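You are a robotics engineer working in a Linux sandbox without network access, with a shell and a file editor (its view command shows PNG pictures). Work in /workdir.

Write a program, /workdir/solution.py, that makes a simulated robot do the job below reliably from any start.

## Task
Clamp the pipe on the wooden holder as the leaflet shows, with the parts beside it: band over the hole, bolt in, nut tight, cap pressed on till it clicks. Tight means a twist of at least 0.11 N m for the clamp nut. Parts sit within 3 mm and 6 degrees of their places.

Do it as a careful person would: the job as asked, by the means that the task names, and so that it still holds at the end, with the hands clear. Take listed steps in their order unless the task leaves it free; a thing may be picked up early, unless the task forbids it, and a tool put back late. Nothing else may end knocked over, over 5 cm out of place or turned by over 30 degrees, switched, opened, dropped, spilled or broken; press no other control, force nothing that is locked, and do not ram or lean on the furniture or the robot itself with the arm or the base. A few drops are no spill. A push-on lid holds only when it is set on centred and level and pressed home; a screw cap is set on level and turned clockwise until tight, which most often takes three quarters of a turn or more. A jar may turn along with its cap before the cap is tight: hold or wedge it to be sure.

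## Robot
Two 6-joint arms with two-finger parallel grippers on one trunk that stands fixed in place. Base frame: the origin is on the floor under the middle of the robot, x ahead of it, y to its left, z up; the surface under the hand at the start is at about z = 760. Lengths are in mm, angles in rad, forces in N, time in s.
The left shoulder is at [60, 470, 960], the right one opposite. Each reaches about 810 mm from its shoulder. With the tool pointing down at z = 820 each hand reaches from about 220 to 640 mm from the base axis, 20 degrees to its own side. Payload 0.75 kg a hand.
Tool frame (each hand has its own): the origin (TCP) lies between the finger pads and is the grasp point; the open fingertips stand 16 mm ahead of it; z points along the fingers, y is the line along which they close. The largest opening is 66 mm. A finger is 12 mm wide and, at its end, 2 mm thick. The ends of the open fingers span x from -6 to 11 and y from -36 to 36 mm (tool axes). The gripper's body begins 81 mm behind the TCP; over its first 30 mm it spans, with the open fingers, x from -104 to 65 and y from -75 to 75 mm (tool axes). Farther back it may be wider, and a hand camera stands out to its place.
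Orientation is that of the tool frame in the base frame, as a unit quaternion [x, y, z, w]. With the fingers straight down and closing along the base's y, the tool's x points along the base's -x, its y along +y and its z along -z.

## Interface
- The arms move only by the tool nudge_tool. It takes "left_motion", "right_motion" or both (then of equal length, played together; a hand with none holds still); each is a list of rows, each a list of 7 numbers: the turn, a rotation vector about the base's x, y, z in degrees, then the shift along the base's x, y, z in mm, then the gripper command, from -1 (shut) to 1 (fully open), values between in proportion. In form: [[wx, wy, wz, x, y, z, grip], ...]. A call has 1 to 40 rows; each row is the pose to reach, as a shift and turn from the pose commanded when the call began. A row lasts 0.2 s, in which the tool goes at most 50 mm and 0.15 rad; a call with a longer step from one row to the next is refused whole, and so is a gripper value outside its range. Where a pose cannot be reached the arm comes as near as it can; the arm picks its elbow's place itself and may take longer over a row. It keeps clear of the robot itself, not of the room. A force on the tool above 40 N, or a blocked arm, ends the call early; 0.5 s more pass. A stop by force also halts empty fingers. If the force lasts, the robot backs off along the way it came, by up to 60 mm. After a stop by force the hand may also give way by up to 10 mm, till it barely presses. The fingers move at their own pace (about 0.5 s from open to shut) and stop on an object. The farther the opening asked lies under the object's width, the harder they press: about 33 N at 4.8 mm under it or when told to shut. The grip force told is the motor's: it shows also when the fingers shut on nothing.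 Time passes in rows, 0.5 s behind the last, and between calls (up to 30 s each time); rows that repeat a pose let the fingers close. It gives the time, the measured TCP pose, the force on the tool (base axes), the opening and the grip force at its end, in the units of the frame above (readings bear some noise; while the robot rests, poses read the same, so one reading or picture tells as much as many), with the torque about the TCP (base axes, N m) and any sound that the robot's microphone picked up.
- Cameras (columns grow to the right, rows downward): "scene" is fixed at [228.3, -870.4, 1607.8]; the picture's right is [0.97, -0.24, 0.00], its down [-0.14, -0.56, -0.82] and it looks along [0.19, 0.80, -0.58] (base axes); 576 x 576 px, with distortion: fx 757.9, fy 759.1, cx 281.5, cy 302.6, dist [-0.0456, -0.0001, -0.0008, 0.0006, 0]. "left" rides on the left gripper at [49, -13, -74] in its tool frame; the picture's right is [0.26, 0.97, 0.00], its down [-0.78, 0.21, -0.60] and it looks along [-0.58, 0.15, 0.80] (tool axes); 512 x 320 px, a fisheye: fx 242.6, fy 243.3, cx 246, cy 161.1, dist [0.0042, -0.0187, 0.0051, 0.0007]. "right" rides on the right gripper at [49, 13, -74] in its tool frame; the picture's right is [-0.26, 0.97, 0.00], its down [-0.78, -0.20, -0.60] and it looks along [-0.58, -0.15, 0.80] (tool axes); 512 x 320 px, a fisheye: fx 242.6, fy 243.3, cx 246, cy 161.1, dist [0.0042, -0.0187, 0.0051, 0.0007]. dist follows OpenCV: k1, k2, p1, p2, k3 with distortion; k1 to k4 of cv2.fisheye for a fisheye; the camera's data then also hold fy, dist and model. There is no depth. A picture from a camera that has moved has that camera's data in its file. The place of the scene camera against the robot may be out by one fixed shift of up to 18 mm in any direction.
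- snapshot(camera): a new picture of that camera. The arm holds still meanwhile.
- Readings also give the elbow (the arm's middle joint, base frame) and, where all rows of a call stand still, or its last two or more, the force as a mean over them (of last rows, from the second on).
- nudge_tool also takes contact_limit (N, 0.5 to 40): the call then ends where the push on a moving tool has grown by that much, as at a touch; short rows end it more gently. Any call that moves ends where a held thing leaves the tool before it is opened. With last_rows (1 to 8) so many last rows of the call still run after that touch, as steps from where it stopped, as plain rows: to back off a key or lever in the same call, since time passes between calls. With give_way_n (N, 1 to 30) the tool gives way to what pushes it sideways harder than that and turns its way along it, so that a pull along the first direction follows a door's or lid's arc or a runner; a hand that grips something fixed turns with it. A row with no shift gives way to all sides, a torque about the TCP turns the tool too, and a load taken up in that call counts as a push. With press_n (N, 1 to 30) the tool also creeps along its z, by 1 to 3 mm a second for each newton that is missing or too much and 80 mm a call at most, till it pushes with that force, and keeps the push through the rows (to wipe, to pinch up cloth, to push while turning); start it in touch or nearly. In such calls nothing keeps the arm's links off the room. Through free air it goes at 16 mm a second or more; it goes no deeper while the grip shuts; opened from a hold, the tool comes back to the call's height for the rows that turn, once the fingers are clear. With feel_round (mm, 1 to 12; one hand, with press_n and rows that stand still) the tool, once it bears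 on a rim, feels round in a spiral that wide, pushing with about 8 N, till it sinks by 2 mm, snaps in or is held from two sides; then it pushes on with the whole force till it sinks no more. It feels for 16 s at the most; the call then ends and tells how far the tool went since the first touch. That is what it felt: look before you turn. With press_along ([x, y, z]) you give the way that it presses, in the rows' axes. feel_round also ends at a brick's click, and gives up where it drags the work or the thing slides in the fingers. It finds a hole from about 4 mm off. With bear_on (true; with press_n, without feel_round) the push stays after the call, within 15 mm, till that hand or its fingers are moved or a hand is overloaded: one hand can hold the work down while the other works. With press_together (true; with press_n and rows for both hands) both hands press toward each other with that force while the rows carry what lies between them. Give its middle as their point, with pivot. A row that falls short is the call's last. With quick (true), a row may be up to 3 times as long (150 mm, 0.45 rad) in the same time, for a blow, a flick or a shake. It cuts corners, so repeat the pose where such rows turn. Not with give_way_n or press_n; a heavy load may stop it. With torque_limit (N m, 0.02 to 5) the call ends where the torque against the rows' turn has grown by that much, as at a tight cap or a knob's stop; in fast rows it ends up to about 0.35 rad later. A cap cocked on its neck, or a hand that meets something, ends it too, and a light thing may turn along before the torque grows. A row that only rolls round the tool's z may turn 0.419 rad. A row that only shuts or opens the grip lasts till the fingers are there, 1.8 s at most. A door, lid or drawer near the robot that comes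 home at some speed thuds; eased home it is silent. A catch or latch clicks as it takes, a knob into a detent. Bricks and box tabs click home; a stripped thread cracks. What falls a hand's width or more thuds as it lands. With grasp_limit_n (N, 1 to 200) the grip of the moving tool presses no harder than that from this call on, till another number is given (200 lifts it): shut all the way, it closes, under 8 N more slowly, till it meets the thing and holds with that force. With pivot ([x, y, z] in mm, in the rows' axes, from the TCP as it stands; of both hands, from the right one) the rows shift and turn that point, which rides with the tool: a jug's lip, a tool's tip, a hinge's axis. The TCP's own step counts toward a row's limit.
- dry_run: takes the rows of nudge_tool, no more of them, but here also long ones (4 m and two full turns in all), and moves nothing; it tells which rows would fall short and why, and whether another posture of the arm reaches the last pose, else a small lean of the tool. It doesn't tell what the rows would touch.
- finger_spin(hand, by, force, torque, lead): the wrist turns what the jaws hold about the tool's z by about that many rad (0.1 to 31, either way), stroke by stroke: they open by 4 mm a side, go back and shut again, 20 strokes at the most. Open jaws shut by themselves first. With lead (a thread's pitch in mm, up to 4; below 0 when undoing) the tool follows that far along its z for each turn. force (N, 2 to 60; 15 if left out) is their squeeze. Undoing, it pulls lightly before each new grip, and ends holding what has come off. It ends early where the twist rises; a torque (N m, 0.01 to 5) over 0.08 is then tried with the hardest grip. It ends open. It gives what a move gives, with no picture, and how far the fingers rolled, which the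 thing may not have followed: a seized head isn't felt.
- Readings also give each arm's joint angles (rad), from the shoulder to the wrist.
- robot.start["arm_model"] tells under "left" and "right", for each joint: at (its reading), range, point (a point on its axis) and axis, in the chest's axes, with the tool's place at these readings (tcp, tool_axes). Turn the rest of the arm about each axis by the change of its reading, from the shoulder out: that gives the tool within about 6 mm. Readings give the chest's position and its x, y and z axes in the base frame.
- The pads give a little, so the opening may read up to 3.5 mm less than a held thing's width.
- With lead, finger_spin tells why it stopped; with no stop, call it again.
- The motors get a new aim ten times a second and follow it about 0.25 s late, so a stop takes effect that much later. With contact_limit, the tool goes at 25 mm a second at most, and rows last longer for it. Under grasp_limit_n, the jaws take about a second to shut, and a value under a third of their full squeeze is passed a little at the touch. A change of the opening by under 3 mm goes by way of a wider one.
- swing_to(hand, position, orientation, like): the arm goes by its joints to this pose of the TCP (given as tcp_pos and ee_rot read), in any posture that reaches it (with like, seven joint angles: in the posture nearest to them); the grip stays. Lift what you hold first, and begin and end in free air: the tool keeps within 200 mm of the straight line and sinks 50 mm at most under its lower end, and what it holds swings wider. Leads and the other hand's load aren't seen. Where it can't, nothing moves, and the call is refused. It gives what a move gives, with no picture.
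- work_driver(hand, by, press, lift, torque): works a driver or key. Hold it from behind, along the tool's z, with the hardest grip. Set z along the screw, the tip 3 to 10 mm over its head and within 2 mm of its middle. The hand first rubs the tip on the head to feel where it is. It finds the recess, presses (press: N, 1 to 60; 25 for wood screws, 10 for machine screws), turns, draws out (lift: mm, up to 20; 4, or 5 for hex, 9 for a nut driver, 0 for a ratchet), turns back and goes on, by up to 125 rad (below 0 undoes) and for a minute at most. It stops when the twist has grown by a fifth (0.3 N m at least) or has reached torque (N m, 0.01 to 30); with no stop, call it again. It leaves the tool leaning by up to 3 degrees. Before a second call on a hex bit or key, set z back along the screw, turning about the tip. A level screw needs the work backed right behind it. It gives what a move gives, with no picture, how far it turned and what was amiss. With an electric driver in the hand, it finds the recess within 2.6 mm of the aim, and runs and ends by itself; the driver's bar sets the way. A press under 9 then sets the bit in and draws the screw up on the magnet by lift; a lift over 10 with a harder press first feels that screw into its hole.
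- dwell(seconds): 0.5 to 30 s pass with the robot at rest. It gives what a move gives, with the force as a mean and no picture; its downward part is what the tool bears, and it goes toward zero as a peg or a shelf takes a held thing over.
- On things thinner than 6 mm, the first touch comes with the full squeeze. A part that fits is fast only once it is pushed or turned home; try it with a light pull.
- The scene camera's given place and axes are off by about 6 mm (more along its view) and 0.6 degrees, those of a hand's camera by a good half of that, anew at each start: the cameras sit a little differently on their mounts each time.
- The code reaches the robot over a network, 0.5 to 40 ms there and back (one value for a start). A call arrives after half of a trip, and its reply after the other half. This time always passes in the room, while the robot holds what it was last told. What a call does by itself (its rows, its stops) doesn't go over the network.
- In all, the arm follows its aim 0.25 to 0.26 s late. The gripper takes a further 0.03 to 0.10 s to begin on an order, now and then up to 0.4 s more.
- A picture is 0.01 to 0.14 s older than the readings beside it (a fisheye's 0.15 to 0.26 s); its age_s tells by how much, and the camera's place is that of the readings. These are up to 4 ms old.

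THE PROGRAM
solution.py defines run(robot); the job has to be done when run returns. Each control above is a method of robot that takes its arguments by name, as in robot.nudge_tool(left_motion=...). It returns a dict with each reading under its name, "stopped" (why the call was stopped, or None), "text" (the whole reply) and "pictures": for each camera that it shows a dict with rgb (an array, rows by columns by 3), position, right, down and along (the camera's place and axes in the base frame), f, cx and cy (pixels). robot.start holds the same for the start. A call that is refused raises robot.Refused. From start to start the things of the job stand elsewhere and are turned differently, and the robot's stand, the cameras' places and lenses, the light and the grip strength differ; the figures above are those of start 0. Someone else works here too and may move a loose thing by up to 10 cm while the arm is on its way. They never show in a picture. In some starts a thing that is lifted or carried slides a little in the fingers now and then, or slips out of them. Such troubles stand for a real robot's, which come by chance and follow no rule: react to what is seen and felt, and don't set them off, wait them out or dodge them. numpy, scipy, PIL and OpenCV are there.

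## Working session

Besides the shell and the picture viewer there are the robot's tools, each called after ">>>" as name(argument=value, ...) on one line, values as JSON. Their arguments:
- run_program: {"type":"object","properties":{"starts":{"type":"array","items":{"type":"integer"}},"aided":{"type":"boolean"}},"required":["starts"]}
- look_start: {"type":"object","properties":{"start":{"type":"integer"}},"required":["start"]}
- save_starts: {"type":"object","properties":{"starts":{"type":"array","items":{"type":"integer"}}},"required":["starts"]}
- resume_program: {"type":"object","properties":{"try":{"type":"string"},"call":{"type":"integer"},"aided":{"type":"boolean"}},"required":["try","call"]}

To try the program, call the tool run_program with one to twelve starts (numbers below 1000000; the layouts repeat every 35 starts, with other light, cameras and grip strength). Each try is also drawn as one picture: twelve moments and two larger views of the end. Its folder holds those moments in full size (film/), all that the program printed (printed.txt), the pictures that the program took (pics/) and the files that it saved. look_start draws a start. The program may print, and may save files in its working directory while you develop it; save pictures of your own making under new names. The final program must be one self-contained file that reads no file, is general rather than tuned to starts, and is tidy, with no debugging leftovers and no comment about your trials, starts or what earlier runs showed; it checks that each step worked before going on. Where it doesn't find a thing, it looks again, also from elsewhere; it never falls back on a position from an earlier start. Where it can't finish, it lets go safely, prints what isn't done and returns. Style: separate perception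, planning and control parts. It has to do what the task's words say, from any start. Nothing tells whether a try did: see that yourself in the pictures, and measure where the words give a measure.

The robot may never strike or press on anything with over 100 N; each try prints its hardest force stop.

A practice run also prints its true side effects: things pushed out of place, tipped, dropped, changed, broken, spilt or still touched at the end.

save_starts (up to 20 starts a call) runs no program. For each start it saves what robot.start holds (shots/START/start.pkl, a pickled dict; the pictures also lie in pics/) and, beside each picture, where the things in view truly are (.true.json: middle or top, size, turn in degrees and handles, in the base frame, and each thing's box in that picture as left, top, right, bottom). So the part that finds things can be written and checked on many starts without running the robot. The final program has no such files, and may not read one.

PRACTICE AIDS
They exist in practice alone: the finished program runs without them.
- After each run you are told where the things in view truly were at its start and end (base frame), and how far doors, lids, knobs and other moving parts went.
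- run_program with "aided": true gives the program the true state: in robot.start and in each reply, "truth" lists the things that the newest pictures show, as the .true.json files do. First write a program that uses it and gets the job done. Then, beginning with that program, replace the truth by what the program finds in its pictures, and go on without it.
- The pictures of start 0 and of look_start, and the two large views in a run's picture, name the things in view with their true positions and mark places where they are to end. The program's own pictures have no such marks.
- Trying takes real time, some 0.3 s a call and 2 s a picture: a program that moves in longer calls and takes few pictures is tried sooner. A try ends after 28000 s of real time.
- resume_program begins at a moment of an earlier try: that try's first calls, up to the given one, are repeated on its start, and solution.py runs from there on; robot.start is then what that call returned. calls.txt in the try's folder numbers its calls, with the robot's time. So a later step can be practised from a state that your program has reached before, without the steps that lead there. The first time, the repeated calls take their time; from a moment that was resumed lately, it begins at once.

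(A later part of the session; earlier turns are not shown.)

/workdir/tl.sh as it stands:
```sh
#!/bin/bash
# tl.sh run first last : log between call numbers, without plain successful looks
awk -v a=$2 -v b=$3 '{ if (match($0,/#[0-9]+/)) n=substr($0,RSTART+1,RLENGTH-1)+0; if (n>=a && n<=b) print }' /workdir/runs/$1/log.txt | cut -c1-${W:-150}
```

>>> run_program(starts=[51,52,56,72,76,84,89,99,198,179])

```text
start 51: the program ran to its end; ended at 893 s after 456 calls; force stops 0; side effects: none; picture: runs/038_start51/film.png
truly, at the start (base frame, mm): steel band clamp middle [534.0, -140.0, 773.0], turned -89.0 degrees; short carriage bolt middle [360.0, -34.0, 775.0], turned 21.0 degrees; clamp nut middle [371.0, 192.0, 764.0], turned -122.0 degrees; white end cap middle [410.0, -91.0, 773.0], turned 21.0 degrees; tall socket middle [445.0, 257.0, 792.0], turned -56.0 degrees; spare repair clamp sprung half middle [426.0, -581.0, 990.0], turned to 16.4 degrees (shut 0.0, open 60.0); spare repair clamp middle [420.0, -582.0, 965.0], turned -80.0 degrees; clamp leaflet middle [704.0, 105.0, 854.0], turned -105.0 degrees
truly, at the end (base frame, mm): steel band clamp middle [500.0, 109.0, 810.0], turned -90.0 degrees; short carriage bolt middle [482.0, 109.0, 813.0], turned 84.0 degrees; clamp nut middle [482.0, 109.0, 821.0], turned -126.0 degrees; white end cap middle [516.0, 36.0, 810.0], turned 0.0 degrees; spare repair clamp sprung half middle [426.0, -581.0, 990.0], turned to 16.4 degrees (shut 0.0, open 60.0); spare repair clamp middle [420.0, -582.0, 965.0], turned -80.0 degrees; tall socket middle [445.0, 257.0, 792.0], turned -56.0 degrees; carriage bolt middle [389.0, -697.0, 968.0], turned 120.0 degrees; steel parts dish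 middle [620.0, -590.0, 981.0], turned -90.0 degrees
truly, parts that move: spare repair clamp sprung half turns from 0 (shut) to 60 (open) degrees: 16.4 at the start, 16.4 to 16.4 on the way, 16.4 at the end; hose connector release collar slides from 0 (shut) to 4 (open) mm: -0 at the start, -0 to -0 on the way, -0 at the end; blue bleed cock turns from 0 (shut) to 90 (open) degrees: 0 at the start, 0 to 0 on the way, 0 at the end; red supply valve lever turns from 0 (shut) to 90 (open) degrees: 0 at the start, 0 to 0 on the way, 0 at the end
The pipe is clamped.

start 52: the program ran to its end; ended at 722 s after 429 calls; force stops 0; side effects: none; picture: runs/038_start52/film.png
truly, at the start (base frame, mm): steel band clamp middle [585.0, -127.0, 773.0], turned -113.0 degrees; short carriage bolt middle [444.0, 85.0, 775.0], turned 140.0 degrees; clamp nut middle [400.0, 117.0, 764.0], turned 134.0 degrees; white end cap middle [462.0, -104.0, 773.0], turned 12.0 degrees; tall socket middle [394.0, 59.0, 792.0], turned -78.0 degrees; clamp leaflet middle [634.0, 127.0, 854.0], turned -90.0 degrees
truly, at the end (base frame, mm): steel band clamp middle [500.0, 59.0, 810.0], turned -90.0 degrees; short carriage bolt middle [482.0, 59.0, 813.0], turned 85.0 degrees; clamp nut middle [482.0, 59.0, 821.0], turned 156.0 degrees; white end cap middle [516.0, -14.0, 810.0], turned 0.0 degrees; spare repair clamp sprung half middle [426.0, -631.0, 990.0], turned to 16.4 degrees (shut 0.0, open 60.0); spare repair clamp middle [420.0, -632.0, 965.0], turned -80.0 degrees; tall socket middle [394.0, 59.0, 792.0], turned -78.0 degrees; carriage bolt middle [390.0, -747.0, 968.0], turned 120.0 degrees
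truly, parts that move: spare repair clamp sprung half turns from 0 (shut) to 60 (open) degrees: 16.4 at the start, 16.4 to 16.4 on the way, 16.4 at the end; blue bleed cock turns from 0 (shut) to 90 (open) degrees: 0 at the start, 0 to 0 on the way, 0 at the end; red supply valve lever turns from 0 (shut) to 90 (open) degrees: 0 at the start, 0 to 0 on the way, 0 at the end; hose connector release collar slides from 0 (shut) to 4 (open) mm: -0 at the start, -0 to -0 on the way, -0 at the end
The pipe is clamped.

start 56: the program ran to its end; ended at 723 s after 442 calls; force stops 0; side effects: none; picture: runs/038_start56/film.png
truly, at the start (base frame, mm): steel band clamp middle [534.0, -123.0, 773.0], turned -60.0 degrees; short carriage bolt middle [434.0, -33.0, 775.0], turned -152.0 degrees; clamp nut middle [423.0, -89.0, 764.0], turned -126.0 degrees; white end cap middle [377.0, -246.0, 773.0], turned 26.0 degrees; tall socket middle [394.0, 15.0, 792.0], turned -85.0 degrees; clamp leaflet middle [639.0, 128.0, 854.0], turned -93.0 degrees
truly, at the end (base frame, mm): steel band clamp middle [500.0, 59.0, 810.0], turned -90.0 degrees; short carriage bolt middle [482.0, 59.0, 813.0], turned 173.0 degrees; clamp nut middle [482.0, 59.0, 821.0], turned -144.0 degrees; white end cap middle [516.0, -14.0, 810.0], turned 0.0 degrees; spare repair clamp sprung half middle [426.0, -631.0, 990.0], turned to 16.4 degrees (shut 0.0, open 60.0); spare repair clamp middle [420.0, -632.0, 965.0], turned -80.0 degrees; tall socket middle [394.0, 15.0, 792.0], turned -85.0 degrees; carriage bolt middle [390.0, -747.0, 968.0], turned 120.0 degrees
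truly, parts that move: spare repair clamp sprung half turns from 0 (shut) to 60 (open) degrees: 16.4 at the start, 16.4 to 16.4 on the way, 16.4 at the end; blue bleed cock turns from 0 (shut) to 90 (open) degrees: 0 at the start, 0 to 0 on the way, 0 at the end
The pipe is clamped.

start 72: the program ran to its end; ended at 895 s after 666 calls; force stops 0; side effects: none; picture: runs/038_start72/film.png
truly, at the start (base frame, mm): steel band clamp middle [517.0, -202.0, 773.0], turned -128.0 degrees; short carriage bolt middle [435.0, -69.0, 775.0], turned 64.0 degrees; clamp nut middle [357.0, -28.0, 764.0], turned -120.0 degrees; white end cap middle [369.0, -178.0, 773.0], turned -124.0 degrees; tall socket middle [382.0, 36.0, 792.0], turned -97.0 degrees; clamp leaflet middle [676.0, 50.0, 854.0], turned -99.0 degrees
truly, at the end (base frame, mm): steel band clamp middle [500.0, 9.0, 810.0], turned -90.0 degrees; short carriage bolt middle [482.0, 9.0, 813.0], turned 83.0 degrees; clamp nut middle [482.0, 9.0, 821.0], turned -99.0 degrees; white end cap middle [516.0, -64.0, 810.0], turned 0.0 degrees; spare repair clamp sprung half middle [426.0, -681.0, 990.0], turned to 16.4 degrees (shut 0.0, open 60.0); spare repair clamp middle [420.0, -682.0, 965.0], turned -80.0 degrees; tall socket middle [382.0, 36.0, 792.0], turned -97.0 degrees
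truly, parts that move: spare repair clamp sprung half turns from 0 (shut) to 60 (open) degrees: 16.4 at the start, 16.4 to 16.4 on the way, 16.4 at the end; blue bleed cock turns from 0 (shut) to 90 (open) degrees: 0 at the start, 0 to 0 on the way, 0 at the end
The pipe is clamped.

start 76: the program ran to its end; ended at 733 s after 384 calls; force stops 0; side effects: none; picture: runs/038_start76/film.png
truly, at the start (base frame, mm): steel band clamp middle [569.0, -204.0, 773.0], turned -89.0 degrees; short carriage bolt middle [396.0, -206.0, 775.0], turned 85.0 degrees; clamp nut middle [393.0, 32.0, 764.0], turned -132.0 degrees; white end cap middle [474.0, -239.0, 773.0], turned 20.0 degrees; tall socket middle [356.0, -14.0, 792.0], turned -106.0 degrees; clamp leaflet middle [614.0, 88.0, 854.0], turned -81.0 degrees; spare repair clamp sprung half middle [376.0, -731.0, 990.0], turned to 16.4 degrees (shut 0.0, open 60.0); spare repair clamp middle [370.0, -732.0, 965.0], turned -80.0 degrees
truly, at the end (base frame, mm): steel band clamp middle [450.0, -39.0, 810.0], turned -90.0 degrees; short carriage bolt middle [432.0, -39.0, 813.0], turned 84.0 degrees; clamp nut middle [432.0, -39.0, 821.0], turned 39.0 degrees; white end cap middle [466.0, -114.0, 810.0], turned 0.0 degrees; tall socket middle [356.0, -14.0, 792.0], turned -106.0 degrees; spare repair clamp sprung half middle [376.0, -731.0, 990.0], turned to 16.4 degrees (shut 0.0, open 60.0); spare repair clamp middle [370.0, -732.0, 965.0], turned -80.0 degrees
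truly, parts that move: spare repair clamp sprung half turns from 0 (shut) to 60 (open) degrees: 16.4 at the start, 16.4 to 16.4 on the way, 16.4 at the end; blue bleed cock turns from 0 (shut) to 90 (open) degrees: 0 at the start, 0 to 0 on the way, 0 at the end; red supply valve lever turns from 0 (shut) to 90 (open) degrees: 0 at the start, 0 to 0 on the way, 0 at the end; hose connector release collar slides from 0 (shut) to 4 (open) mm: -0 at the start, -0 to -0 on the way, -0 at the end; gauge needle turns from 0 (shut) to 270 (open) degrees: -0 at the start, -0 to -0 on the way, -0 at the end
The pipe is clamped.

start 84: the program ran to its end; ended at 730 s after 437 calls; force stops 0; side effects: none; picture: runs/038_start84/film.png
truly, at the start (base frame, mm): steel band clamp middle [536.0, 40.0, 773.0], turned -109.0 degrees; short carriage bolt middle [394.0, 89.0, 775.0], turned -3.0 degrees; clamp nut middle [390.0, 134.0, 764.0], turned 102.0 degrees; white end cap middle [365.0, -20.0, 773.0], turned 133.0 degrees; tall socket middle [441.0, 305.0, 792.0], turned -94.0 degrees
truly, at the end (base frame, mm): steel band clamp middle [500.0, 209.0, 810.0], turned -90.0 degrees; short carriage bolt middle [482.0, 209.0, 813.0], turned -7.0 degrees; clamp nut middle [482.0, 209.0, 821.0], turned 49.0 degrees; white end cap middle [516.0, 136.0, 810.0], turned 180.0 degrees; spare repair clamp sprung half middle [426.0, -481.0, 990.0], turned to 16.4 degrees (shut 0.0, open 60.0); spare repair clamp middle [420.0, -482.0, 965.0], turned -80.0 degrees; tall socket middle [441.0, 305.0, 792.0], turned -94.0 degrees; small 7/16 inch socket middle [500.0, -630.0, 974.0], turned -90.0 degrees; steel parts dish middle [620.0, -490.0, 981.0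], turned -90.0 degrees; large 3/4 inch socket middle [500.0, -690.0, 974.0], turned -50.0 degrees; clamp leaflet middle [665.0, 277.0, 854.0], turned -78.0 degrees; top tool cabinet drawer middle [406.0, -720.0, 872.0], slid to 0.0 (shut 0.0, open 375.0)
truly, parts that move: spare repair clamp sprung half turns from 0 (shut) to 60 (open) degrees: 16.4 at the start, 16.4 to 16.4 on the way, 16.4 at the end; red supply valve lever turns from 0 (shut) to 90 (open) degrees: 0 at the start, 0 to 0 on the way, 0 at the end; top tool cabinet drawer slides from 0 (shut) to 375 (open) mm: 0 at the start, 0 to 0 on the way, 0 at the end
The pipe is clamped.

start 89: the program ran to its end; ended at 892 s after 644 calls; force stops 0; side effects: none; picture: runs/038_start89/film.png
truly, at the start (base frame, mm): steel band clamp middle [521.0, -134.0, 773.0], turned -117.0 degrees; short carriage bolt middle [325.0, -129.0, 775.0], turned -105.0 degrees; clamp nut middle [416.0, -112.0, 764.0], turned -139.0 degrees; white end cap middle [316.0, -70.0, 773.0], turned -15.0 degrees; tall socket middle [331.0, 5.0, 792.0], turned -80.0 degrees; clamp leaflet middle [636.0, 112.0, 854.0], turned -78.0 degrees; spare repair clamp sprung half middle [376.0, -681.0, 990.0], turned to 16.4 degrees (shut 0.0, open 60.0); spare repair clamp middle [370.0, -682.0, 965.0], turned -80.0 degrees
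truly, at the end (base frame, mm): steel band clamp middle [450.0, 9.0, 810.0], turned -90.0 degrees; short carriage bolt middle [432.0, 9.0, 813.0], turned -97.0 degrees; clamp nut middle [432.0, 9.0, 821.0], turned 171.0 degrees; white end cap middle [466.0, -64.0, 810.0], turned 0.0 degrees; spare repair clamp sprung half middle [376.0, -681.0, 990.0], turned to 16.4 degrees (shut 0.0, open 60.0); spare repair clamp middle [370.0, -682.0, 965.0], turned -80.0 degrees; tall socket middle [331.0, 5.0, 792.0], turned -80.0 degrees
truly, parts that move: spare repair clamp sprung half turns from 0 (shut) to 60 (open) degrees: 16.4 at the start, 16.4 to 16.4 on the way, 16.4 at the end; blue bleed cock turns from 0 (shut) to 90 (open) degrees: 0 at the start, 0 to 0 on the way, 0 at the end; red supply valve lever turns from 0 (shut) to 90 (open) degrees: 0 at the start, 0 to 0 on the way, 0 at the end
Setback: the bolt is not home.
The pipe is clamped.

start 99: the program ran to its end; ended at 648 s after 358 calls; force stops 0; side effects: none; picture: runs/038_start99/film.png
truly, at the start (base frame, mm): steel band clamp middle [534.0, -105.0, 773.0], turned -90.0 degrees; short carriage bolt middle [376.0, -44.0, 775.0], turned -30.0 degrees; clamp nut middle [422.0, 178.0, 764.0], turned 66.0 degrees; white end cap middle [421.0, -107.0, 773.0], turned -39.0 degrees; tall socket middle [423.0, 53.0, 792.0], turned -119.0 degrees; spare repair clamp sprung half middle [426.0, -581.0, 990.0], turned to 16.4 degrees (shut 0.0, open 60.0); spare repair clamp middle [420.0, -582.0, 965.0], turned -80.0 degrees
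truly, at the end (base frame, mm): steel band clamp middle [500.0, 110.0, 810.0], turned -90.0 degrees; short carriage bolt middle [482.0, 110.0, 813.0], turned -4.0 degrees; clamp nut middle [482.0, 110.0, 821.0], turned 46.0 degrees; white end cap middle [516.0, 36.0, 810.0], turned 0.0 degrees; spare repair clamp sprung half middle [426.0, -581.0, 990.0], turned to 16.4 degrees (shut 0.0, open 60.0); spare repair clamp middle [420.0, -582.0, 965.0], turned -80.0 degrees; carriage bolt middle [390.0, -697.0, 968.0], turned 120.0 degrees; tall socket middle [423.0, 53.0, 792.0], turned -119.0 degrees; steel parts dish middle [620.0, -590.0, 981.0], turned -90.0 degrees
truly, parts that move: spare repair clamp sprung half turns from 0 (shut) to 60 (open) degrees: 16.4 at the start, 16.4 to 16.4 on the way, 16.4 at the end
The pipe is clamped.

start 198: the program ran to its end; ended at 758 s after 434 calls; force stops 0; side effects: none; picture: runs/038_start198/film.png
truly, at the start (base frame, mm): steel band clamp middle [456.0, -101.0, 773.0], turned -87.0 degrees; short carriage bolt middle [367.0, -28.0, 775.0], turned -142.0 degrees; clamp nut middle [352.0, 138.0, 764.0], turned 145.0 degrees; white end cap middle [573.0, -155.0, 773.0], turned -39.0 degrees; tall socket middle [436.0, 15.0, 792.0], turned -61.0 degrees; clamp leaflet middle [653.0, 187.0, 854.0], turned -73.0 degrees
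truly, at the end (base frame, mm): steel band clamp middle [500.0, 60.0, 810.0], turned -90.0 degrees; short carriage bolt middle [482.0, 60.0, 813.0], turned -96.0 degrees; clamp nut middle [482.0, 60.0, 821.0], turned 84.0 degrees; white end cap middle [516.0, -14.0, 810.0], turned 0.0 degrees; spare repair clamp sprung half middle [426.0, -631.0, 990.0], turned to 16.4 degrees (shut 0.0, open 60.0); spare repair clamp middle [420.0, -632.0, 965.0], turned -80.0 degrees; carriage bolt middle [389.0, -747.0, 968.0], turned 120.0 degrees; tall socket middle [436.0, 15.0, 792.0], turned -61.0 degrees; clamp leaflet middle [653.0, 187.0, 854.0], turned -73.0 degrees
truly, parts that move: spare repair clamp sprung half turns from 0 (shut) to 60 (open) degrees: 16.4 at the start, 16.4 to 16.4 on the way, 16.4 at the end; blue bleed cock turns from 0 (shut) to 90 (open) degrees: 0 at the start, 0 to 0 on the way, 0 at the end; hose connector release collar slides from 0 (shut) to 4 (open) mm: -0 at the start, -0 to -0 on the way, -0 at the end
The pipe is clamped.

start 179: the simulator could not run this start; take another
```

View /workdir/runs/038_start89/film.png

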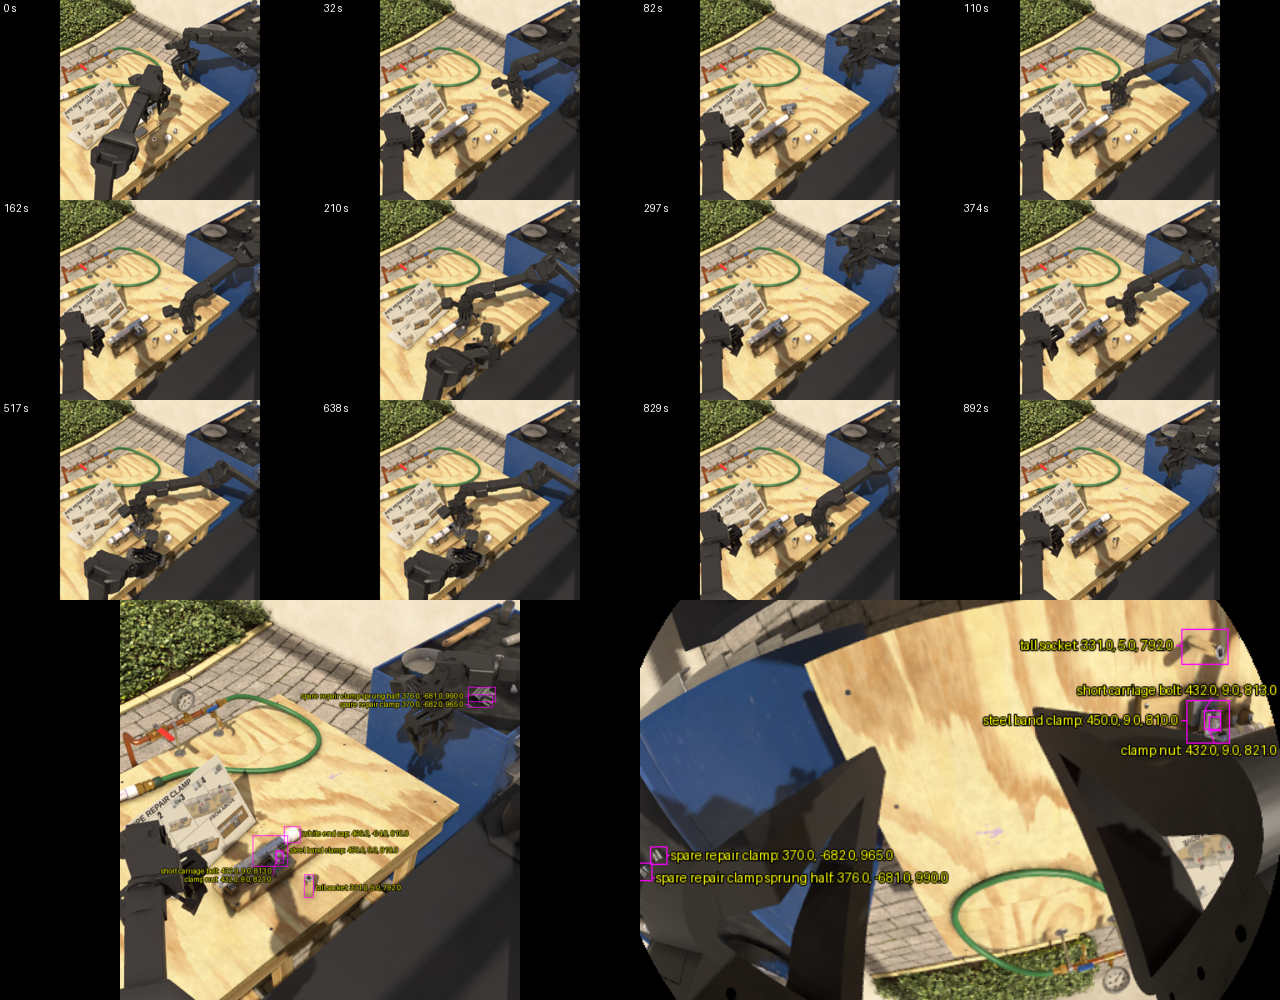

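```bash
cd /workdir; cmp solution.py tmp/solution_038.py && echo same; ls runs/038_start179 2>/dev/null; for d in runs/038_start*; do echo "$d $(grep -ciE 'click|snap[^s]' $d/calls.txt) $(grep -ciE 'thud|crack' $d/calls.txt)"; done; tail -3 runs/038_start89/calls.txt | cut -c1-200; grep -n "#" solution.py | grep -iE "trial|start [0-9]|run [0-9]|debug|todo|earlier" 
```

```text
same
runs/038_start198 0 0
runs/038_start51 0 0
runs/038_start52 0 0
runs/038_start56 0 0
runs/038_start72 0 0
runs/038_start76 0 0
runs/038_start84 0 0
runs/038_start89 0 0
runs/038_start99 0 0
642 877.3 s snapshot
643 883.4 s nudge_tool
644 892.0 s nudge_tool
```

>>> run_program(starts=[105,108,214,180,79,85,97,101,205,172])

```text
start 105: the program ran to its end; ended at 873 s after 468 calls; force stops 0; side effects: none; picture: runs/039_start105/film.png
truly, at the start (base frame, mm): steel band clamp middle [640.0, -91.0, 773.0], turned -96.0 degrees; short carriage bolt middle [359.0, 30.0, 775.0], turned -17.0 degrees; clamp nut middle [435.0, 17.0, 764.0], turned 83.0 degrees; white end cap middle [399.0, -59.0, 773.0], turned -124.0 degrees; tall socket middle [406.0, 157.0, 792.0], turned -107.0 degrees; clamp leaflet middle [693.0, 138.0, 854.0], turned -77.0 degrees
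truly, at the end (base frame, mm): steel band clamp middle [500.0, 110.0, 810.0], turned -90.0 degrees; short carriage bolt middle [482.0, 110.0, 813.0], turned -7.0 degrees; clamp nut middle [482.0, 110.0, 821.0], turned 53.0 degrees; white end cap middle [516.0, 36.0, 810.0], turned 180.0 degrees; spare repair clamp sprung half middle [426.0, -581.0, 990.0], turned to 16.4 degrees (shut 0.0, open 60.0); spare repair clamp middle [420.0, -582.0, 965.0], turned -80.0 degrees; tall socket middle [406.0, 157.0, 792.0], turned -107.0 degrees; steel parts dish middle [620.0, -590.0, 981.0], turned -90.0 degrees
truly, parts that move: spare repair clamp sprung half turns from 0 (shut) to 60 (open) degrees: 16.4 at the start, 16.4 to 16.4 on the way, 16.4 at the end; hose connector release collar slides from 0 (shut) to 4 (open) mm: -0 at the start, -0 to -0 on the way, -0 at the end; red supply valve lever turns from 0 (shut) to 90 (open) degrees: 0 at the start, 0 to 0 on the way, 0 at the end; blue bleed cock turns from 0 (shut) to 90 (open) degrees: 0 at the start, 0 to 0 on the way, 0 at the end
Setback: the bolt is not home.
Setback: the bolt slipped out of the fingers.
The pipe is clamped.

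start 108: the program ran to its end; ended at 966 s after 552 calls; force stops 0; side effects: none; picture: runs/039_start108/film.png
truly, at the start (base frame, mm): steel band clamp middle [550.0, -48.0, 773.0], turned -96.0 degrees; short carriage bolt middle [443.0, -62.0, 775.0], turned 81.0 degrees; clamp nut middle [437.0, 184.0, 764.0], turned -159.0 degrees; white end cap middle [498.0, -138.0, 773.0], turned 119.0 degrees; tall socket middle [373.0, 174.0, 792.0], turned -74.0 degrees; spare repair clamp sprung half middle [426.0, -581.0, 990.0], turned to 16.4 degrees (shut 0.0, open 60.0); spare repair clamp middle [420.0, -582.0, 965.0], turned -80.0 degrees
truly, at the end (base frame, mm): steel band clamp middle [500.0, 110.0, 810.0], turned -90.0 degrees; short carriage bolt middle [480.0, 110.0, 813.0], turned 85.0 degrees; clamp nut middle [480.0, 110.0, 821.0], turned 171.0 degrees; white end cap middle [516.0, 36.0, 810.0], turned 0.0 degrees; spare repair clamp sprung half middle [426.0, -581.0, 990.0], turned to 16.4 degrees (shut 0.0, open 60.0); spare repair clamp middle [420.0, -582.0, 965.0], turned -80.0 degrees; tall socket middle [373.0, 174.0, 792.0], turned -74.0 degrees; carriage bolt middle [390.0, -697.0, 968.0], turned 120.0 degrees; steel parts dish middle [620.0, -590.0, 981.0], turned -90.0 degrees
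truly, parts that move: spare repair clamp sprung half turns from 0 (shut) to 60 (open) degrees: 16.4 at the start, 16.4 to 16.4 on the way, 16.4 at the end; blue bleed cock turns from 0 (shut) to 90 (open) degrees: 0 at the start, 0 to 0 on the way, 0 at the end
Setback: the tight nut is not in its place.
Setback: the tight nut is not in its place.
The pipe is clamped.

start 214: the program ran to its end; ended at 831 s after 438 calls; force stops 0; side effects: none; picture: runs/039_start214/film.png
truly, at the start (base frame, mm): steel band clamp middle [592.0, -29.0, 773.0], turned -84.0 degrees; short carriage bolt middle [436.0, 192.0, 775.0], turned 98.0 degrees; clamp nut middle [488.0, 263.0, 764.0], turned 39.0 degrees; white end cap middle [515.0, -24.0, 773.0], turned 130.0 degrees; tall socket middle [449.0, 315.0, 792.0], turned -108.0 degrees; clamp leaflet middle [727.0, 206.0, 854.0], turned -87.0 degrees
truly, at the end (base frame, mm): steel band clamp middle [550.0, 209.0, 810.0], turned -90.0 degrees; short carriage bolt middle [532.0, 209.0, 813.0], turned 83.0 degrees; clamp nut middle [532.0, 209.0, 821.0], turned 170.0 degrees; white end cap middle [566.0, 136.0, 810.0], turned 0.0 degrees; spare repair clamp sprung half middle [476.0, -481.0, 990.0], turned to 16.4 degrees (shut 0.0, open 60.0); spare repair clamp middle [470.0, -482.0, 965.0], turned -80.0 degrees; tall socket middle [449.0, 315.0, 792.0], turned -108.0 degrees; carriage bolt middle [440.0, -597.0, 968.0], turned 120.0 degrees; small 7/16 inch socket middle [550.0, -630.0, 974.0], turned -90.0 degrees; steel parts dish middle [670.0, -490.0, 981.0], turned -90.0 degrees
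truly, parts that move: spare repair clamp sprung half turns from 0 (shut) to 60 (open) degrees: 16.4 at the start, 16.4 to 16.4 on the way, 16.4 at the end
The pipe is clamped.

start 180: the program ran to its end; ended at 809 s after 621 calls; force stops 0; side effects: none; picture: runs/039_start180/film.png
truly, at the start (base frame, mm): steel band clamp middle [486.0, -145.0, 773.0], turned -110.0 degrees; short carriage bolt middle [389.0, -84.0, 775.0], turned 154.0 degrees; clamp nut middle [299.0, -135.0, 764.0], turned -53.0 degrees; white end cap middle [417.0, -271.0, 773.0], turned 161.0 degrees; tall socket middle [385.0, -18.0, 792.0], turned -80.0 degrees; spare repair clamp sprung half middle [376.0, -681.0, 990.0], turned to 16.4 degrees (shut 0.0, open 60.0); spare repair clamp middle [370.0, -682.0, 965.0], turned -80.0 degrees; clamp leaflet middle [633.0, -19.0, 854.0], turned -91.0 degrees; steel parts dish middle [570.0, -690.0, 981.0], turned -90.0 degrees; carriage bolt middle [339.0, -797.0, 968.0], turned 120.0 degrees; 3/8 inch hex nut middle [338.0, -794.0, 968.0], turned 120.0 degrees
truly, at the end (base frame, mm): steel band clamp middle [450.0, 9.0, 810.0], turned -90.0 degrees; short carriage bolt middle [432.0, 9.0, 813.0], turned 174.0 degrees; clamp nut middle [432.0, 9.0, 821.0], turned -68.0 degrees; white end cap middle [466.0, -64.0, 810.0], turned 180.0 degrees; spare repair clamp sprung half middle [376.0, -681.0, 990.0], turned to 16.4 degrees (shut 0.0, open 60.0); spare repair clamp middle [370.0, -682.0, 965.0], turned -80.0 degrees; tall socket middle [385.0, -18.0, 792.0], turned -80.0 degrees
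truly, parts that move: spare repair clamp sprung half turns from 0 (shut) to 60 (open) degrees: 16.4 at the start, 16.4 to 16.4 on the way, 16.4 at the end
The pipe is clamped.

start 79: the program ran to its end; ended at 794 s after 469 calls; force stops 0; side effects: none; picture: runs/039_start79/film.png
truly, at the start (base frame, mm): steel band clamp middle [552.0, -46.0, 773.0], turned -70.0 degrees; short carriage bolt middle [446.0, -15.0, 775.0], turned 129.0 degrees; clamp nut middle [431.0, 134.0, 764.0], turned 159.0 degrees; white end cap middle [480.0, -223.0, 773.0], turned 1.0 degrees; tall socket middle [445.0, 232.0, 792.0], turned -117.0 degrees; spare repair clamp sprung half middle [426.0, -581.0, 990.0], turned to 16.4 degrees (shut 0.0, open 60.0); spare repair clamp middle [420.0, -582.0, 965.0], turned -80.0 degrees
truly, at the end (base frame, mm): steel band clamp middle [500.0, 109.0, 810.0], turned -90.0 degrees; short carriage bolt middle [482.0, 109.0, 813.0], turned 84.0 degrees; clamp nut middle [482.0, 109.0, 821.0], turned 73.0 degrees; white end cap middle [516.0, 36.0, 810.0], turned 0.0 degrees; spare repair clamp sprung half middle [426.0, -581.0, 990.0], turned to 16.4 degrees (shut 0.0, open 60.0); spare repair clamp middle [420.0, -582.0, 965.0], turned -80.0 degrees; tall socket middle [445.0, 232.0, 792.0], turned -117.0 degrees; carriage bolt middle [389.0, -697.0, 968.0], turned 120.0 degrees; steel parts dish middle [620.0, -590.0, 981.0], turned -90.0 degrees
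truly, parts that move: spare repair clamp sprung half turns from 0 (shut) to 60 (open) degrees: 16.4 at the start, 16.4 to 16.4 on the way, 16.4 at the end
Setback: the tight nut is not in its place.
The pipe is clamped.

start 85: the program ran to its end; ended at 711 s after 427 calls; force stops 0; side effects: none; picture: runs/039_start85/film.png
truly, at the start (base frame, mm): steel band clamp middle [426.0, -184.0, 773.0], turned -113.0 degrees; short carriage bolt middle [309.0, -36.0, 775.0], turned -171.0 degrees; clamp nut middle [358.0, 18.0, 764.0], turned 138.0 degrees; white end cap middle [337.0, -321.0, 773.0], turned -52.0 degrees; tall socket middle [349.0, -87.0, 792.0], turned -87.0 degrees; clamp leaflet middle [651.0, 39.0, 854.0], turned -90.0 degrees
truly, at the end (base frame, mm): steel band clamp middle [450.0, 11.0, 810.0], turned -90.0 degrees; short carriage bolt middle [431.0, 11.0, 813.0], turned 173.0 degrees; clamp nut middle [431.0, 11.0, 821.0], turned 84.0 degrees; white end cap middle [466.0, -64.0, 810.0], turned 0.0 degrees; tall socket middle [349.0, -87.0, 792.0], turned -87.0 degrees; spare repair clamp sprung half middle [376.0, -681.0, 990.0], turned to 16.4 degrees (shut 0.0, open 60.0); spare repair clamp middle [370.0, -682.0, 965.0], turned -80.0 degrees
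truly, parts that move: spare repair clamp sprung half turns from 0 (shut) to 60 (open) degrees: 16.4 at the start, 16.4 to 16.4 on the way, 16.4 at the end
The pipe is clamped.

start 97: the program ran to its end; ended at 766 s after 412 calls; force stops 0; side effects: none; picture: runs/039_start97/film.png
truly, at the start (base frame, mm): steel band clamp middle [575.0, -21.0, 773.0], turned -101.0 degrees; short carriage bolt middle [357.0, 118.0, 775.0], turned -167.0 degrees; clamp nut middle [345.0, 36.0, 764.0], turned -63.0 degrees; white end cap middle [406.0, 39.0, 773.0], turned -9.0 degrees; tall socket middle [423.0, 98.0, 792.0], turned -80.0 degrees; clamp leaflet middle [683.0, 221.0, 854.0], turned -107.0 degrees; spare repair clamp sprung half middle [426.0, -531.0, 990.0], turned to 16.4 degrees (shut 0.0, open 60.0); spare repair clamp middle [420.0, -532.0, 965.0], turned -80.0 degrees
truly, at the end (base frame, mm): steel band clamp middle [500.0, 159.0, 810.0], turned -90.0 degrees; short carriage bolt middle [482.0, 159.0, 813.0], turned 174.0 degrees; clamp nut middle [482.0, 159.0, 821.0], turned -160.0 degrees; white end cap middle [516.0, 86.0, 810.0], turned -180.0 degrees; spare repair clamp sprung half middle [426.0, -531.0, 990.0], turned to 16.4 degrees (shut 0.0, open 60.0); spare repair clamp middle [420.0, -532.0, 965.0], turned -80.0 degrees; tall socket middle [423.0, 98.0, 792.0], turned -80.0 degrees; steel parts dish middle [620.0, -540.0, 981.0], turned -90.0 degrees
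truly, parts that move: spare repair clamp sprung half turns from 0 (shut) to 60 (open) degrees: 16.4 at the start, 16.4 to 16.4 on the way, 16.4 at the end; blue bleed cock turns from 0 (shut) to 90 (open) degrees: 0 at the start, 0 to 0 on the way, 0 at the end
The pipe is clamped.

start 101: the program ran to its end; ended at 668 s after 415 calls; force stops 0; side effects: none; picture: runs/039_start101/film.png
truly, at the start (base frame, mm): steel band clamp middle [521.0, -162.0, 773.0], turned -75.0 degrees; short carriage bolt middle [354.0, -247.0, 775.0], turned 52.0 degrees; clamp nut middle [350.0, 53.0, 764.0], turned -156.0 degrees; white end cap middle [323.0, -301.0, 773.0], turned 162.0 degrees; tall socket middle [350.0, 100.0, 792.0], turned -107.0 degrees; clamp leaflet middle [614.0, 89.0, 854.0], turned -87.0 degrees; spare repair clamp sprung half middle [376.0, -681.0, 990.0], turned to 16.4 degrees (shut 0.0, open 60.0); spare repair clamp middle [370.0, -682.0, 965.0], turned -80.0 degrees
truly, at the end (base frame, mm): steel band clamp middle [450.0, 10.0, 810.0], turned -90.0 degrees; short carriage bolt middle [432.0, 10.0, 813.0], turned 83.0 degrees; clamp nut middle [432.0, 10.0, 821.0], turned -158.0 degrees; white end cap middle [466.0, -64.0, 810.0], turned 180.0 degrees; tall socket middle [350.0, 100.0, 792.0], turned -107.0 degrees; spare repair clamp sprung half middle [376.0, -681.0, 990.0], turned to 16.4 degrees (shut 0.0, open 60.0); spare repair clamp middle [370.0, -682.0, 965.0], turned -80.0 degrees
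truly, parts that move: spare repair clamp sprung half turns from 0 (shut) to 60 (open) degrees: 16.4 at the start, 16.4 to 16.4 on the way, 16.4 at the end; blue bleed cock turns from 0 (shut) to 90 (open) degrees: 0 at the start, 0 to 0 on the way, 0 at the end; red supply valve lever turns from 0 (shut) to 90 (open) degrees: 0 at the start, 0 to 0 on the way, 0 at the end
The pipe is clamped.

start 205: the program ran to its end; ended at 832 s after 452 calls; force stops 0; side effects: none; picture: runs/039_start205/film.png
truly, at the start (base frame, mm): steel band clamp middle [568.0, -110.0, 773.0], turned -126.0 degrees; short carriage bolt middle [407.0, 152.0, 775.0], turned 91.0 degrees; clamp nut middle [356.0, 50.0, 764.0], turned 28.0 degrees; white end cap middle [440.0, -123.0, 773.0], turned 93.0 degrees; tall socket middle [394.0, 250.0, 792.0], turned -85.0 degrees; clamp leaflet middle [668.0, 157.0, 854.0], turned -102.0 degrees
truly, at the end (base frame, mm): steel band clamp middle [500.0, 111.0, 810.0], turned -90.0 degrees; short carriage bolt middle [482.0, 111.0, 813.0], turned 85.0 degrees; clamp nut middle [482.0, 111.0, 821.0], turned 52.0 degrees; white end cap middle [516.0, 36.0, 810.0], turned 0.0 degrees; tall socket middle [394.0, 250.0, 792.0], turned -85.0 degrees; spare repair clamp sprung half middle [426.0, -581.0, 990.0], turned to 16.4 degrees (shut 0.0, open 60.0); spare repair clamp middle [420.0, -582.0, 965.0], turned -80.0 degrees; carriage bolt middle [390.0, -697.0, 968.0], turned 120.0 degrees; 3/8 inch hex nut middle [388.0, -694.0, 968.0], turned 120.0 degrees; steel parts dish middle [620.0, -590.0, 981.0], turned -90.0 degrees
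truly, parts that move: spare repair clamp sprung half turns from 0 (shut) to 60 (open) degrees: 16.4 at the start, 16.4 to 16.4 on the way, 16.4 at the end; blue bleed cock turns from 0 (shut) to 90 (open) degrees: 0 at the start, 0 to 0 on the way, 0 at the end
The pipe is clamped.

start 172: the program ran to its end; ended at 794 s after 424 calls; force stops 0; side effects: none; picture: runs/039_start172/film.png
truly, at the start (base frame, mm): steel band clamp middle [532.0, -90.0, 773.0], turned -105.0 degrees; short carriage bolt middle [365.0, 85.0, 775.0], turned -89.0 degrees; clamp nut middle [384.0, 37.0, 764.0], turned -72.0 degrees; white end cap middle [420.0, -80.0, 773.0], turned -73.0 degrees; tall socket middle [388.0, 141.0, 792.0], turned -72.0 degrees; clamp leaflet middle [632.0, 165.0, 854.0], turned -113.0 degrees
truly, at the end (base frame, mm): steel band clamp middle [450.0, 110.0, 810.0], turned -90.0 degrees; short carriage bolt middle [432.0, 110.0, 813.0], turned -97.0 degrees; clamp nut middle [432.0, 110.0, 821.0], turned -146.0 degrees; white end cap middle [466.0, 36.0, 810.0], turned 180.0 degrees; spare repair clamp sprung half middle [376.0, -581.0, 990.0], turned to 16.4 degrees (shut 0.0, open 60.0); spare repair clamp middle [370.0, -582.0, 965.0], turned -80.0 degrees; tall socket middle [388.0, 141.0, 792.0], turned -72.0 degrees; steel parts dish middle [570.0, -590.0, 981.0], turned -90.0 degrees; clamp leaflet middle [632.0, 165.0, 854.0], turned -113.0 degrees
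truly, parts that move: spare repair clamp sprung half turns from 0 (shut) to 60 (open) degrees: 16.4 at the start, 16.4 to 16.4 on the way, 16.4 at the end; blue bleed cock turns from 0 (shut) to 90 (open) degrees: 0 at the start, 0 to 0 on the way, 0 at the end; hose connector release collar slides from 0 (shut) to 4 (open) mm: -0 at the start, -0 to -0 on the way, -0 at the end; red supply valve lever turns from 0 (shut) to 90 (open) degrees: 0 at the start, 0 to 0 on the way, 0 at the end
The pipe is clamped.
```

```bash
cd /workdir; cp solution.py tmp/solution_039_good.py; grep -n "" runs/039_start101/calls.txt | sed -n '360,378p' | cut -c1-80; W=150 ./tl.sh 037_start66 345 375
```

```text
360:360 565.7 s nudge_tool
361:361 566.6 s nudge_tool
362:362 567.8 s nudge_tool
363:363 568.7 s nudge_tool
364:364 569.6 s nudge_tool
365:365 569.6 s snapshot
366:366 569.6 s snapshot
367:367 572.0 s nudge_tool
368:368 578.8 s nudge_tool
369:369 587.3 s nudge_tool
370:370 588.4 s nudge_tool
371:371 588.5 s snapshot
372:372 591.0 s nudge_tool
373:373 591.0 s snapshot
374:374 594.6 s nudge_tool
375:375 594.7 s snapshot
376:376 603.6 s nudge_tool
377:377 604.3 s nudge_tool
378:378 604.4 s snapshot
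  #345 roll 2 True q5 -0.778 lag 21 M 0.30 gap 13.3 tip(-32.0 3.2 59.5) F(5 -9 3)
  #346 roll 2 True q5 -0.749 lag 20 M 0.30 gap 13.4 tip(-32.2 3.2 59.7) F(-4 4 -4)
  #347 roll 2 True q5 -0.726 lag 25 M 0.31 gap 13.4 tip(-32.1 3.0 59.6) F(7 -9 1)
  #348 roll 2 True q5 -0.695 lag 22 M 0.34 gap 13.4 tip(-32.0 2.8 59.5) F(8 -11 3)
  #350 l band ok 0.33 n95 d0.4/0 (0.1 3.1 49.4) r-0.1 y-0 E(1.4 -0.2 -0.6) T t0 y0
  #351 r band ok 0.37 n214 d0.1/1 (0.0 3.2 49.4) r0.5 y-0 E(1.3 -0.1 -0.5) T t0 y0
  #350 l nut ok 0.24 n68 d0.8/1 (-34.7 2.8 57.4) t0 y51 E(0.6 -0.5 0.5) T t0 y-9
  #352 settle l True n1 q2 0.75 (-0.2 -0.2 0.9)(-0.7 0.7 0.0) F(-5 6 -2)
  #353 roll 60 True q5 0.353 lag 9 M 0.06 gap 23.9 tip(-32.7 -0.4 60.9) F(7 -11 -1)
  #354 set_gap l 13.5 f 32.8
WRENCH  #354 t684
  #355 roll 2 True q5 0.365 lag 19 M 0.32 gap 13.5 tip(-33.9 0.2 61.3) F(2 -5 2)
  #356 roll 2 True q5 0.387 lag 25 M 0.34 gap 13.5 tip(-34.1 0.2 61.1) F(8 -11 2)
  #358 l band ok 0.25 n148 d1.0/2 (-0.1 2.0 49.3) r1.9 y0 E(1.2 -0.4 -0.2) T t0 y0
  #359 r band ok 0.35 n208 d0.1/1 (-0.1 1.9 49.3) r1.2 y0 E(1.2 -0.5 -0.4) T t0 y0
  #358 l nut ok 0.16 n68 d0.4/3 (-34.5 1.8 57.4) t0 y53 E(0.8 -0.6 0.6) T t0 y-10
TRUE_UP  #359 t691
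  #360 settle l True n1 q2 0.76 (-1.1 -0.1 -0.5)(-0.5 -0.0 0.4) F(2 -3 -2)
  #361 set_gap l 13.7 f 33.3
  #362 step l (0.0 1.4 0.0)(-0.1 -0.0 0.0) F(2 -3 0) tip(-33.5 -1.7 60.9)
  #363 step l (0.2 0.8 -0.2)(-0.7 0.0 0.1) F(6 -8 0) tip(-33.4 -3.6 60.7)
  #365 l band ok 0.25 n153 d0.5/1 (-0.0 -0.6 49.3) r0.7 y0 E(1.3 -1.0 -0.5) T t0 y0
  #366 r band ok 0.36 n209 d0.1/0 (-0.1 -0.5 49.3) r0.9 y0 E(1.2 -0.9 -0.4) T t0 y0
  #365 l nut ok 0.17 n68 d0.5/3 (-34.5 -0.8 57.5) t0 y53 E(0.8 -1.1 0.6) T t0 y-10
  #371 r band ok 0.44 n200 d0.9/1 (0.2 -0.0 49.4) r-0.6 y-0 E(1.5 -0.3 -0.7) T t0 y0
  #371 r bolt ok 0.19 n30 d0.4/0 (-33.5 -0.2 37.8) t0 y-0 E(1.6 -0.5 -0.2) T t0 y84
  #371 r nut ok 0.17 n68 d0.9/2 (-46.1 -0.5 56.3) t0 y12 E(-10.8 -0.8 -0.5) T t0 y-10
  #373 r band ok 0.34 n191 d0.7/2 (0.1 -0.4 49.4) r0.2 y-0 E(1.4 -0.7 -0.6) T t0 y0
  #373 r bolt ok 0.29 n40 d0.2/0 (-44.8 -0.6 37.8) t0 y0 E(-9.5 -0.9 -0.2) T t0 y84
  #373 r nut ok 0.31 n67 d0.6/0 (-33.5 -0.8 56.7) t0 y10 E(1.8 -1.1 -0.2) T t0 y-10
  #375 r band ok 0.51 n206 d0.7/1 (0.1 -0.3 49.4) r-1.1 y-0 E(1.4 -0.6 -0.9) T t0 y0
  #375 r bolt ok 0.17 n35 d0.2/0 (-35.8 -0.3 38.1) t0 y0 E(-0.4 -0.6 0.1) T t0 y84
  #375 r nut ok 0.17 n68 d0.1/1 (-34.8 -0.3 57.0) t0 y51 E(0.5 -0.6 0.1) T t0 y-10
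  #375 review {'band': np.True_, 'bolt': np.True_, 'nut': np.False_}
FIT_CAP  #375 t731
LOCATE cap #375 t731
INSPECT cap #375 t731
```

View /workdir/runs/039_start108/film.png

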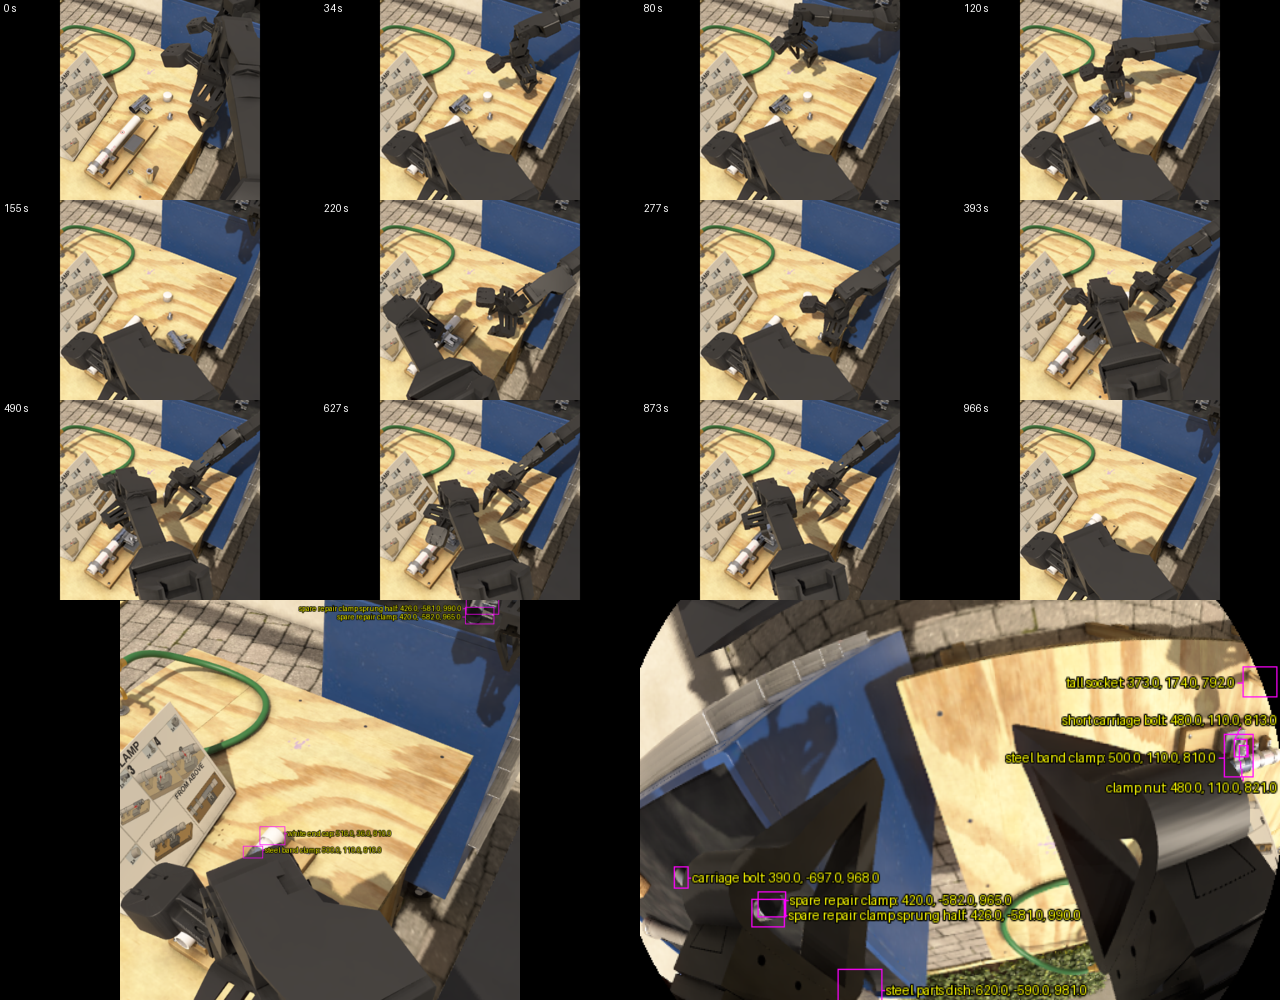

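```bash
cd /workdir; cmp solution.py tmp/solution_038.py && echo "same file as in runs 038 and 039"; grep -nE "^(import|from) " solution.py; grep -nE "\bopen\(|imread|imwrite|np\.load|pickle|truth|/workdir" solution.py; grep -n "print(" solution.py; python3 lint.py | grep -v "unknown attribute"; grep -c Setback runs/03[89]_*/printed.txt | grep -v ":0"
```

```text
same file as in runs 038 and 039
6:import itertools
8:import cv2
9:import numpy as np
10:from scipy.spatial import ConvexHull
11:from scipy.spatial.transform import Rotation
2939:                print(f'Setback: {trouble}.')
2950:                print(f'Setback: {trouble}.')
2951:        print('Not done: ' + ', '.join(self.missing()) + '.' if self.missing() else 'The pipe is clamped.')
unused globals ['run']
unused methods []
unused attrs []
lines 2955 longest 119
runs/038_start89/printed.txt:1
runs/039_start105/printed.txt:2
runs/039_start108/printed.txt:2
runs/039_start79/printed.txt:1
```

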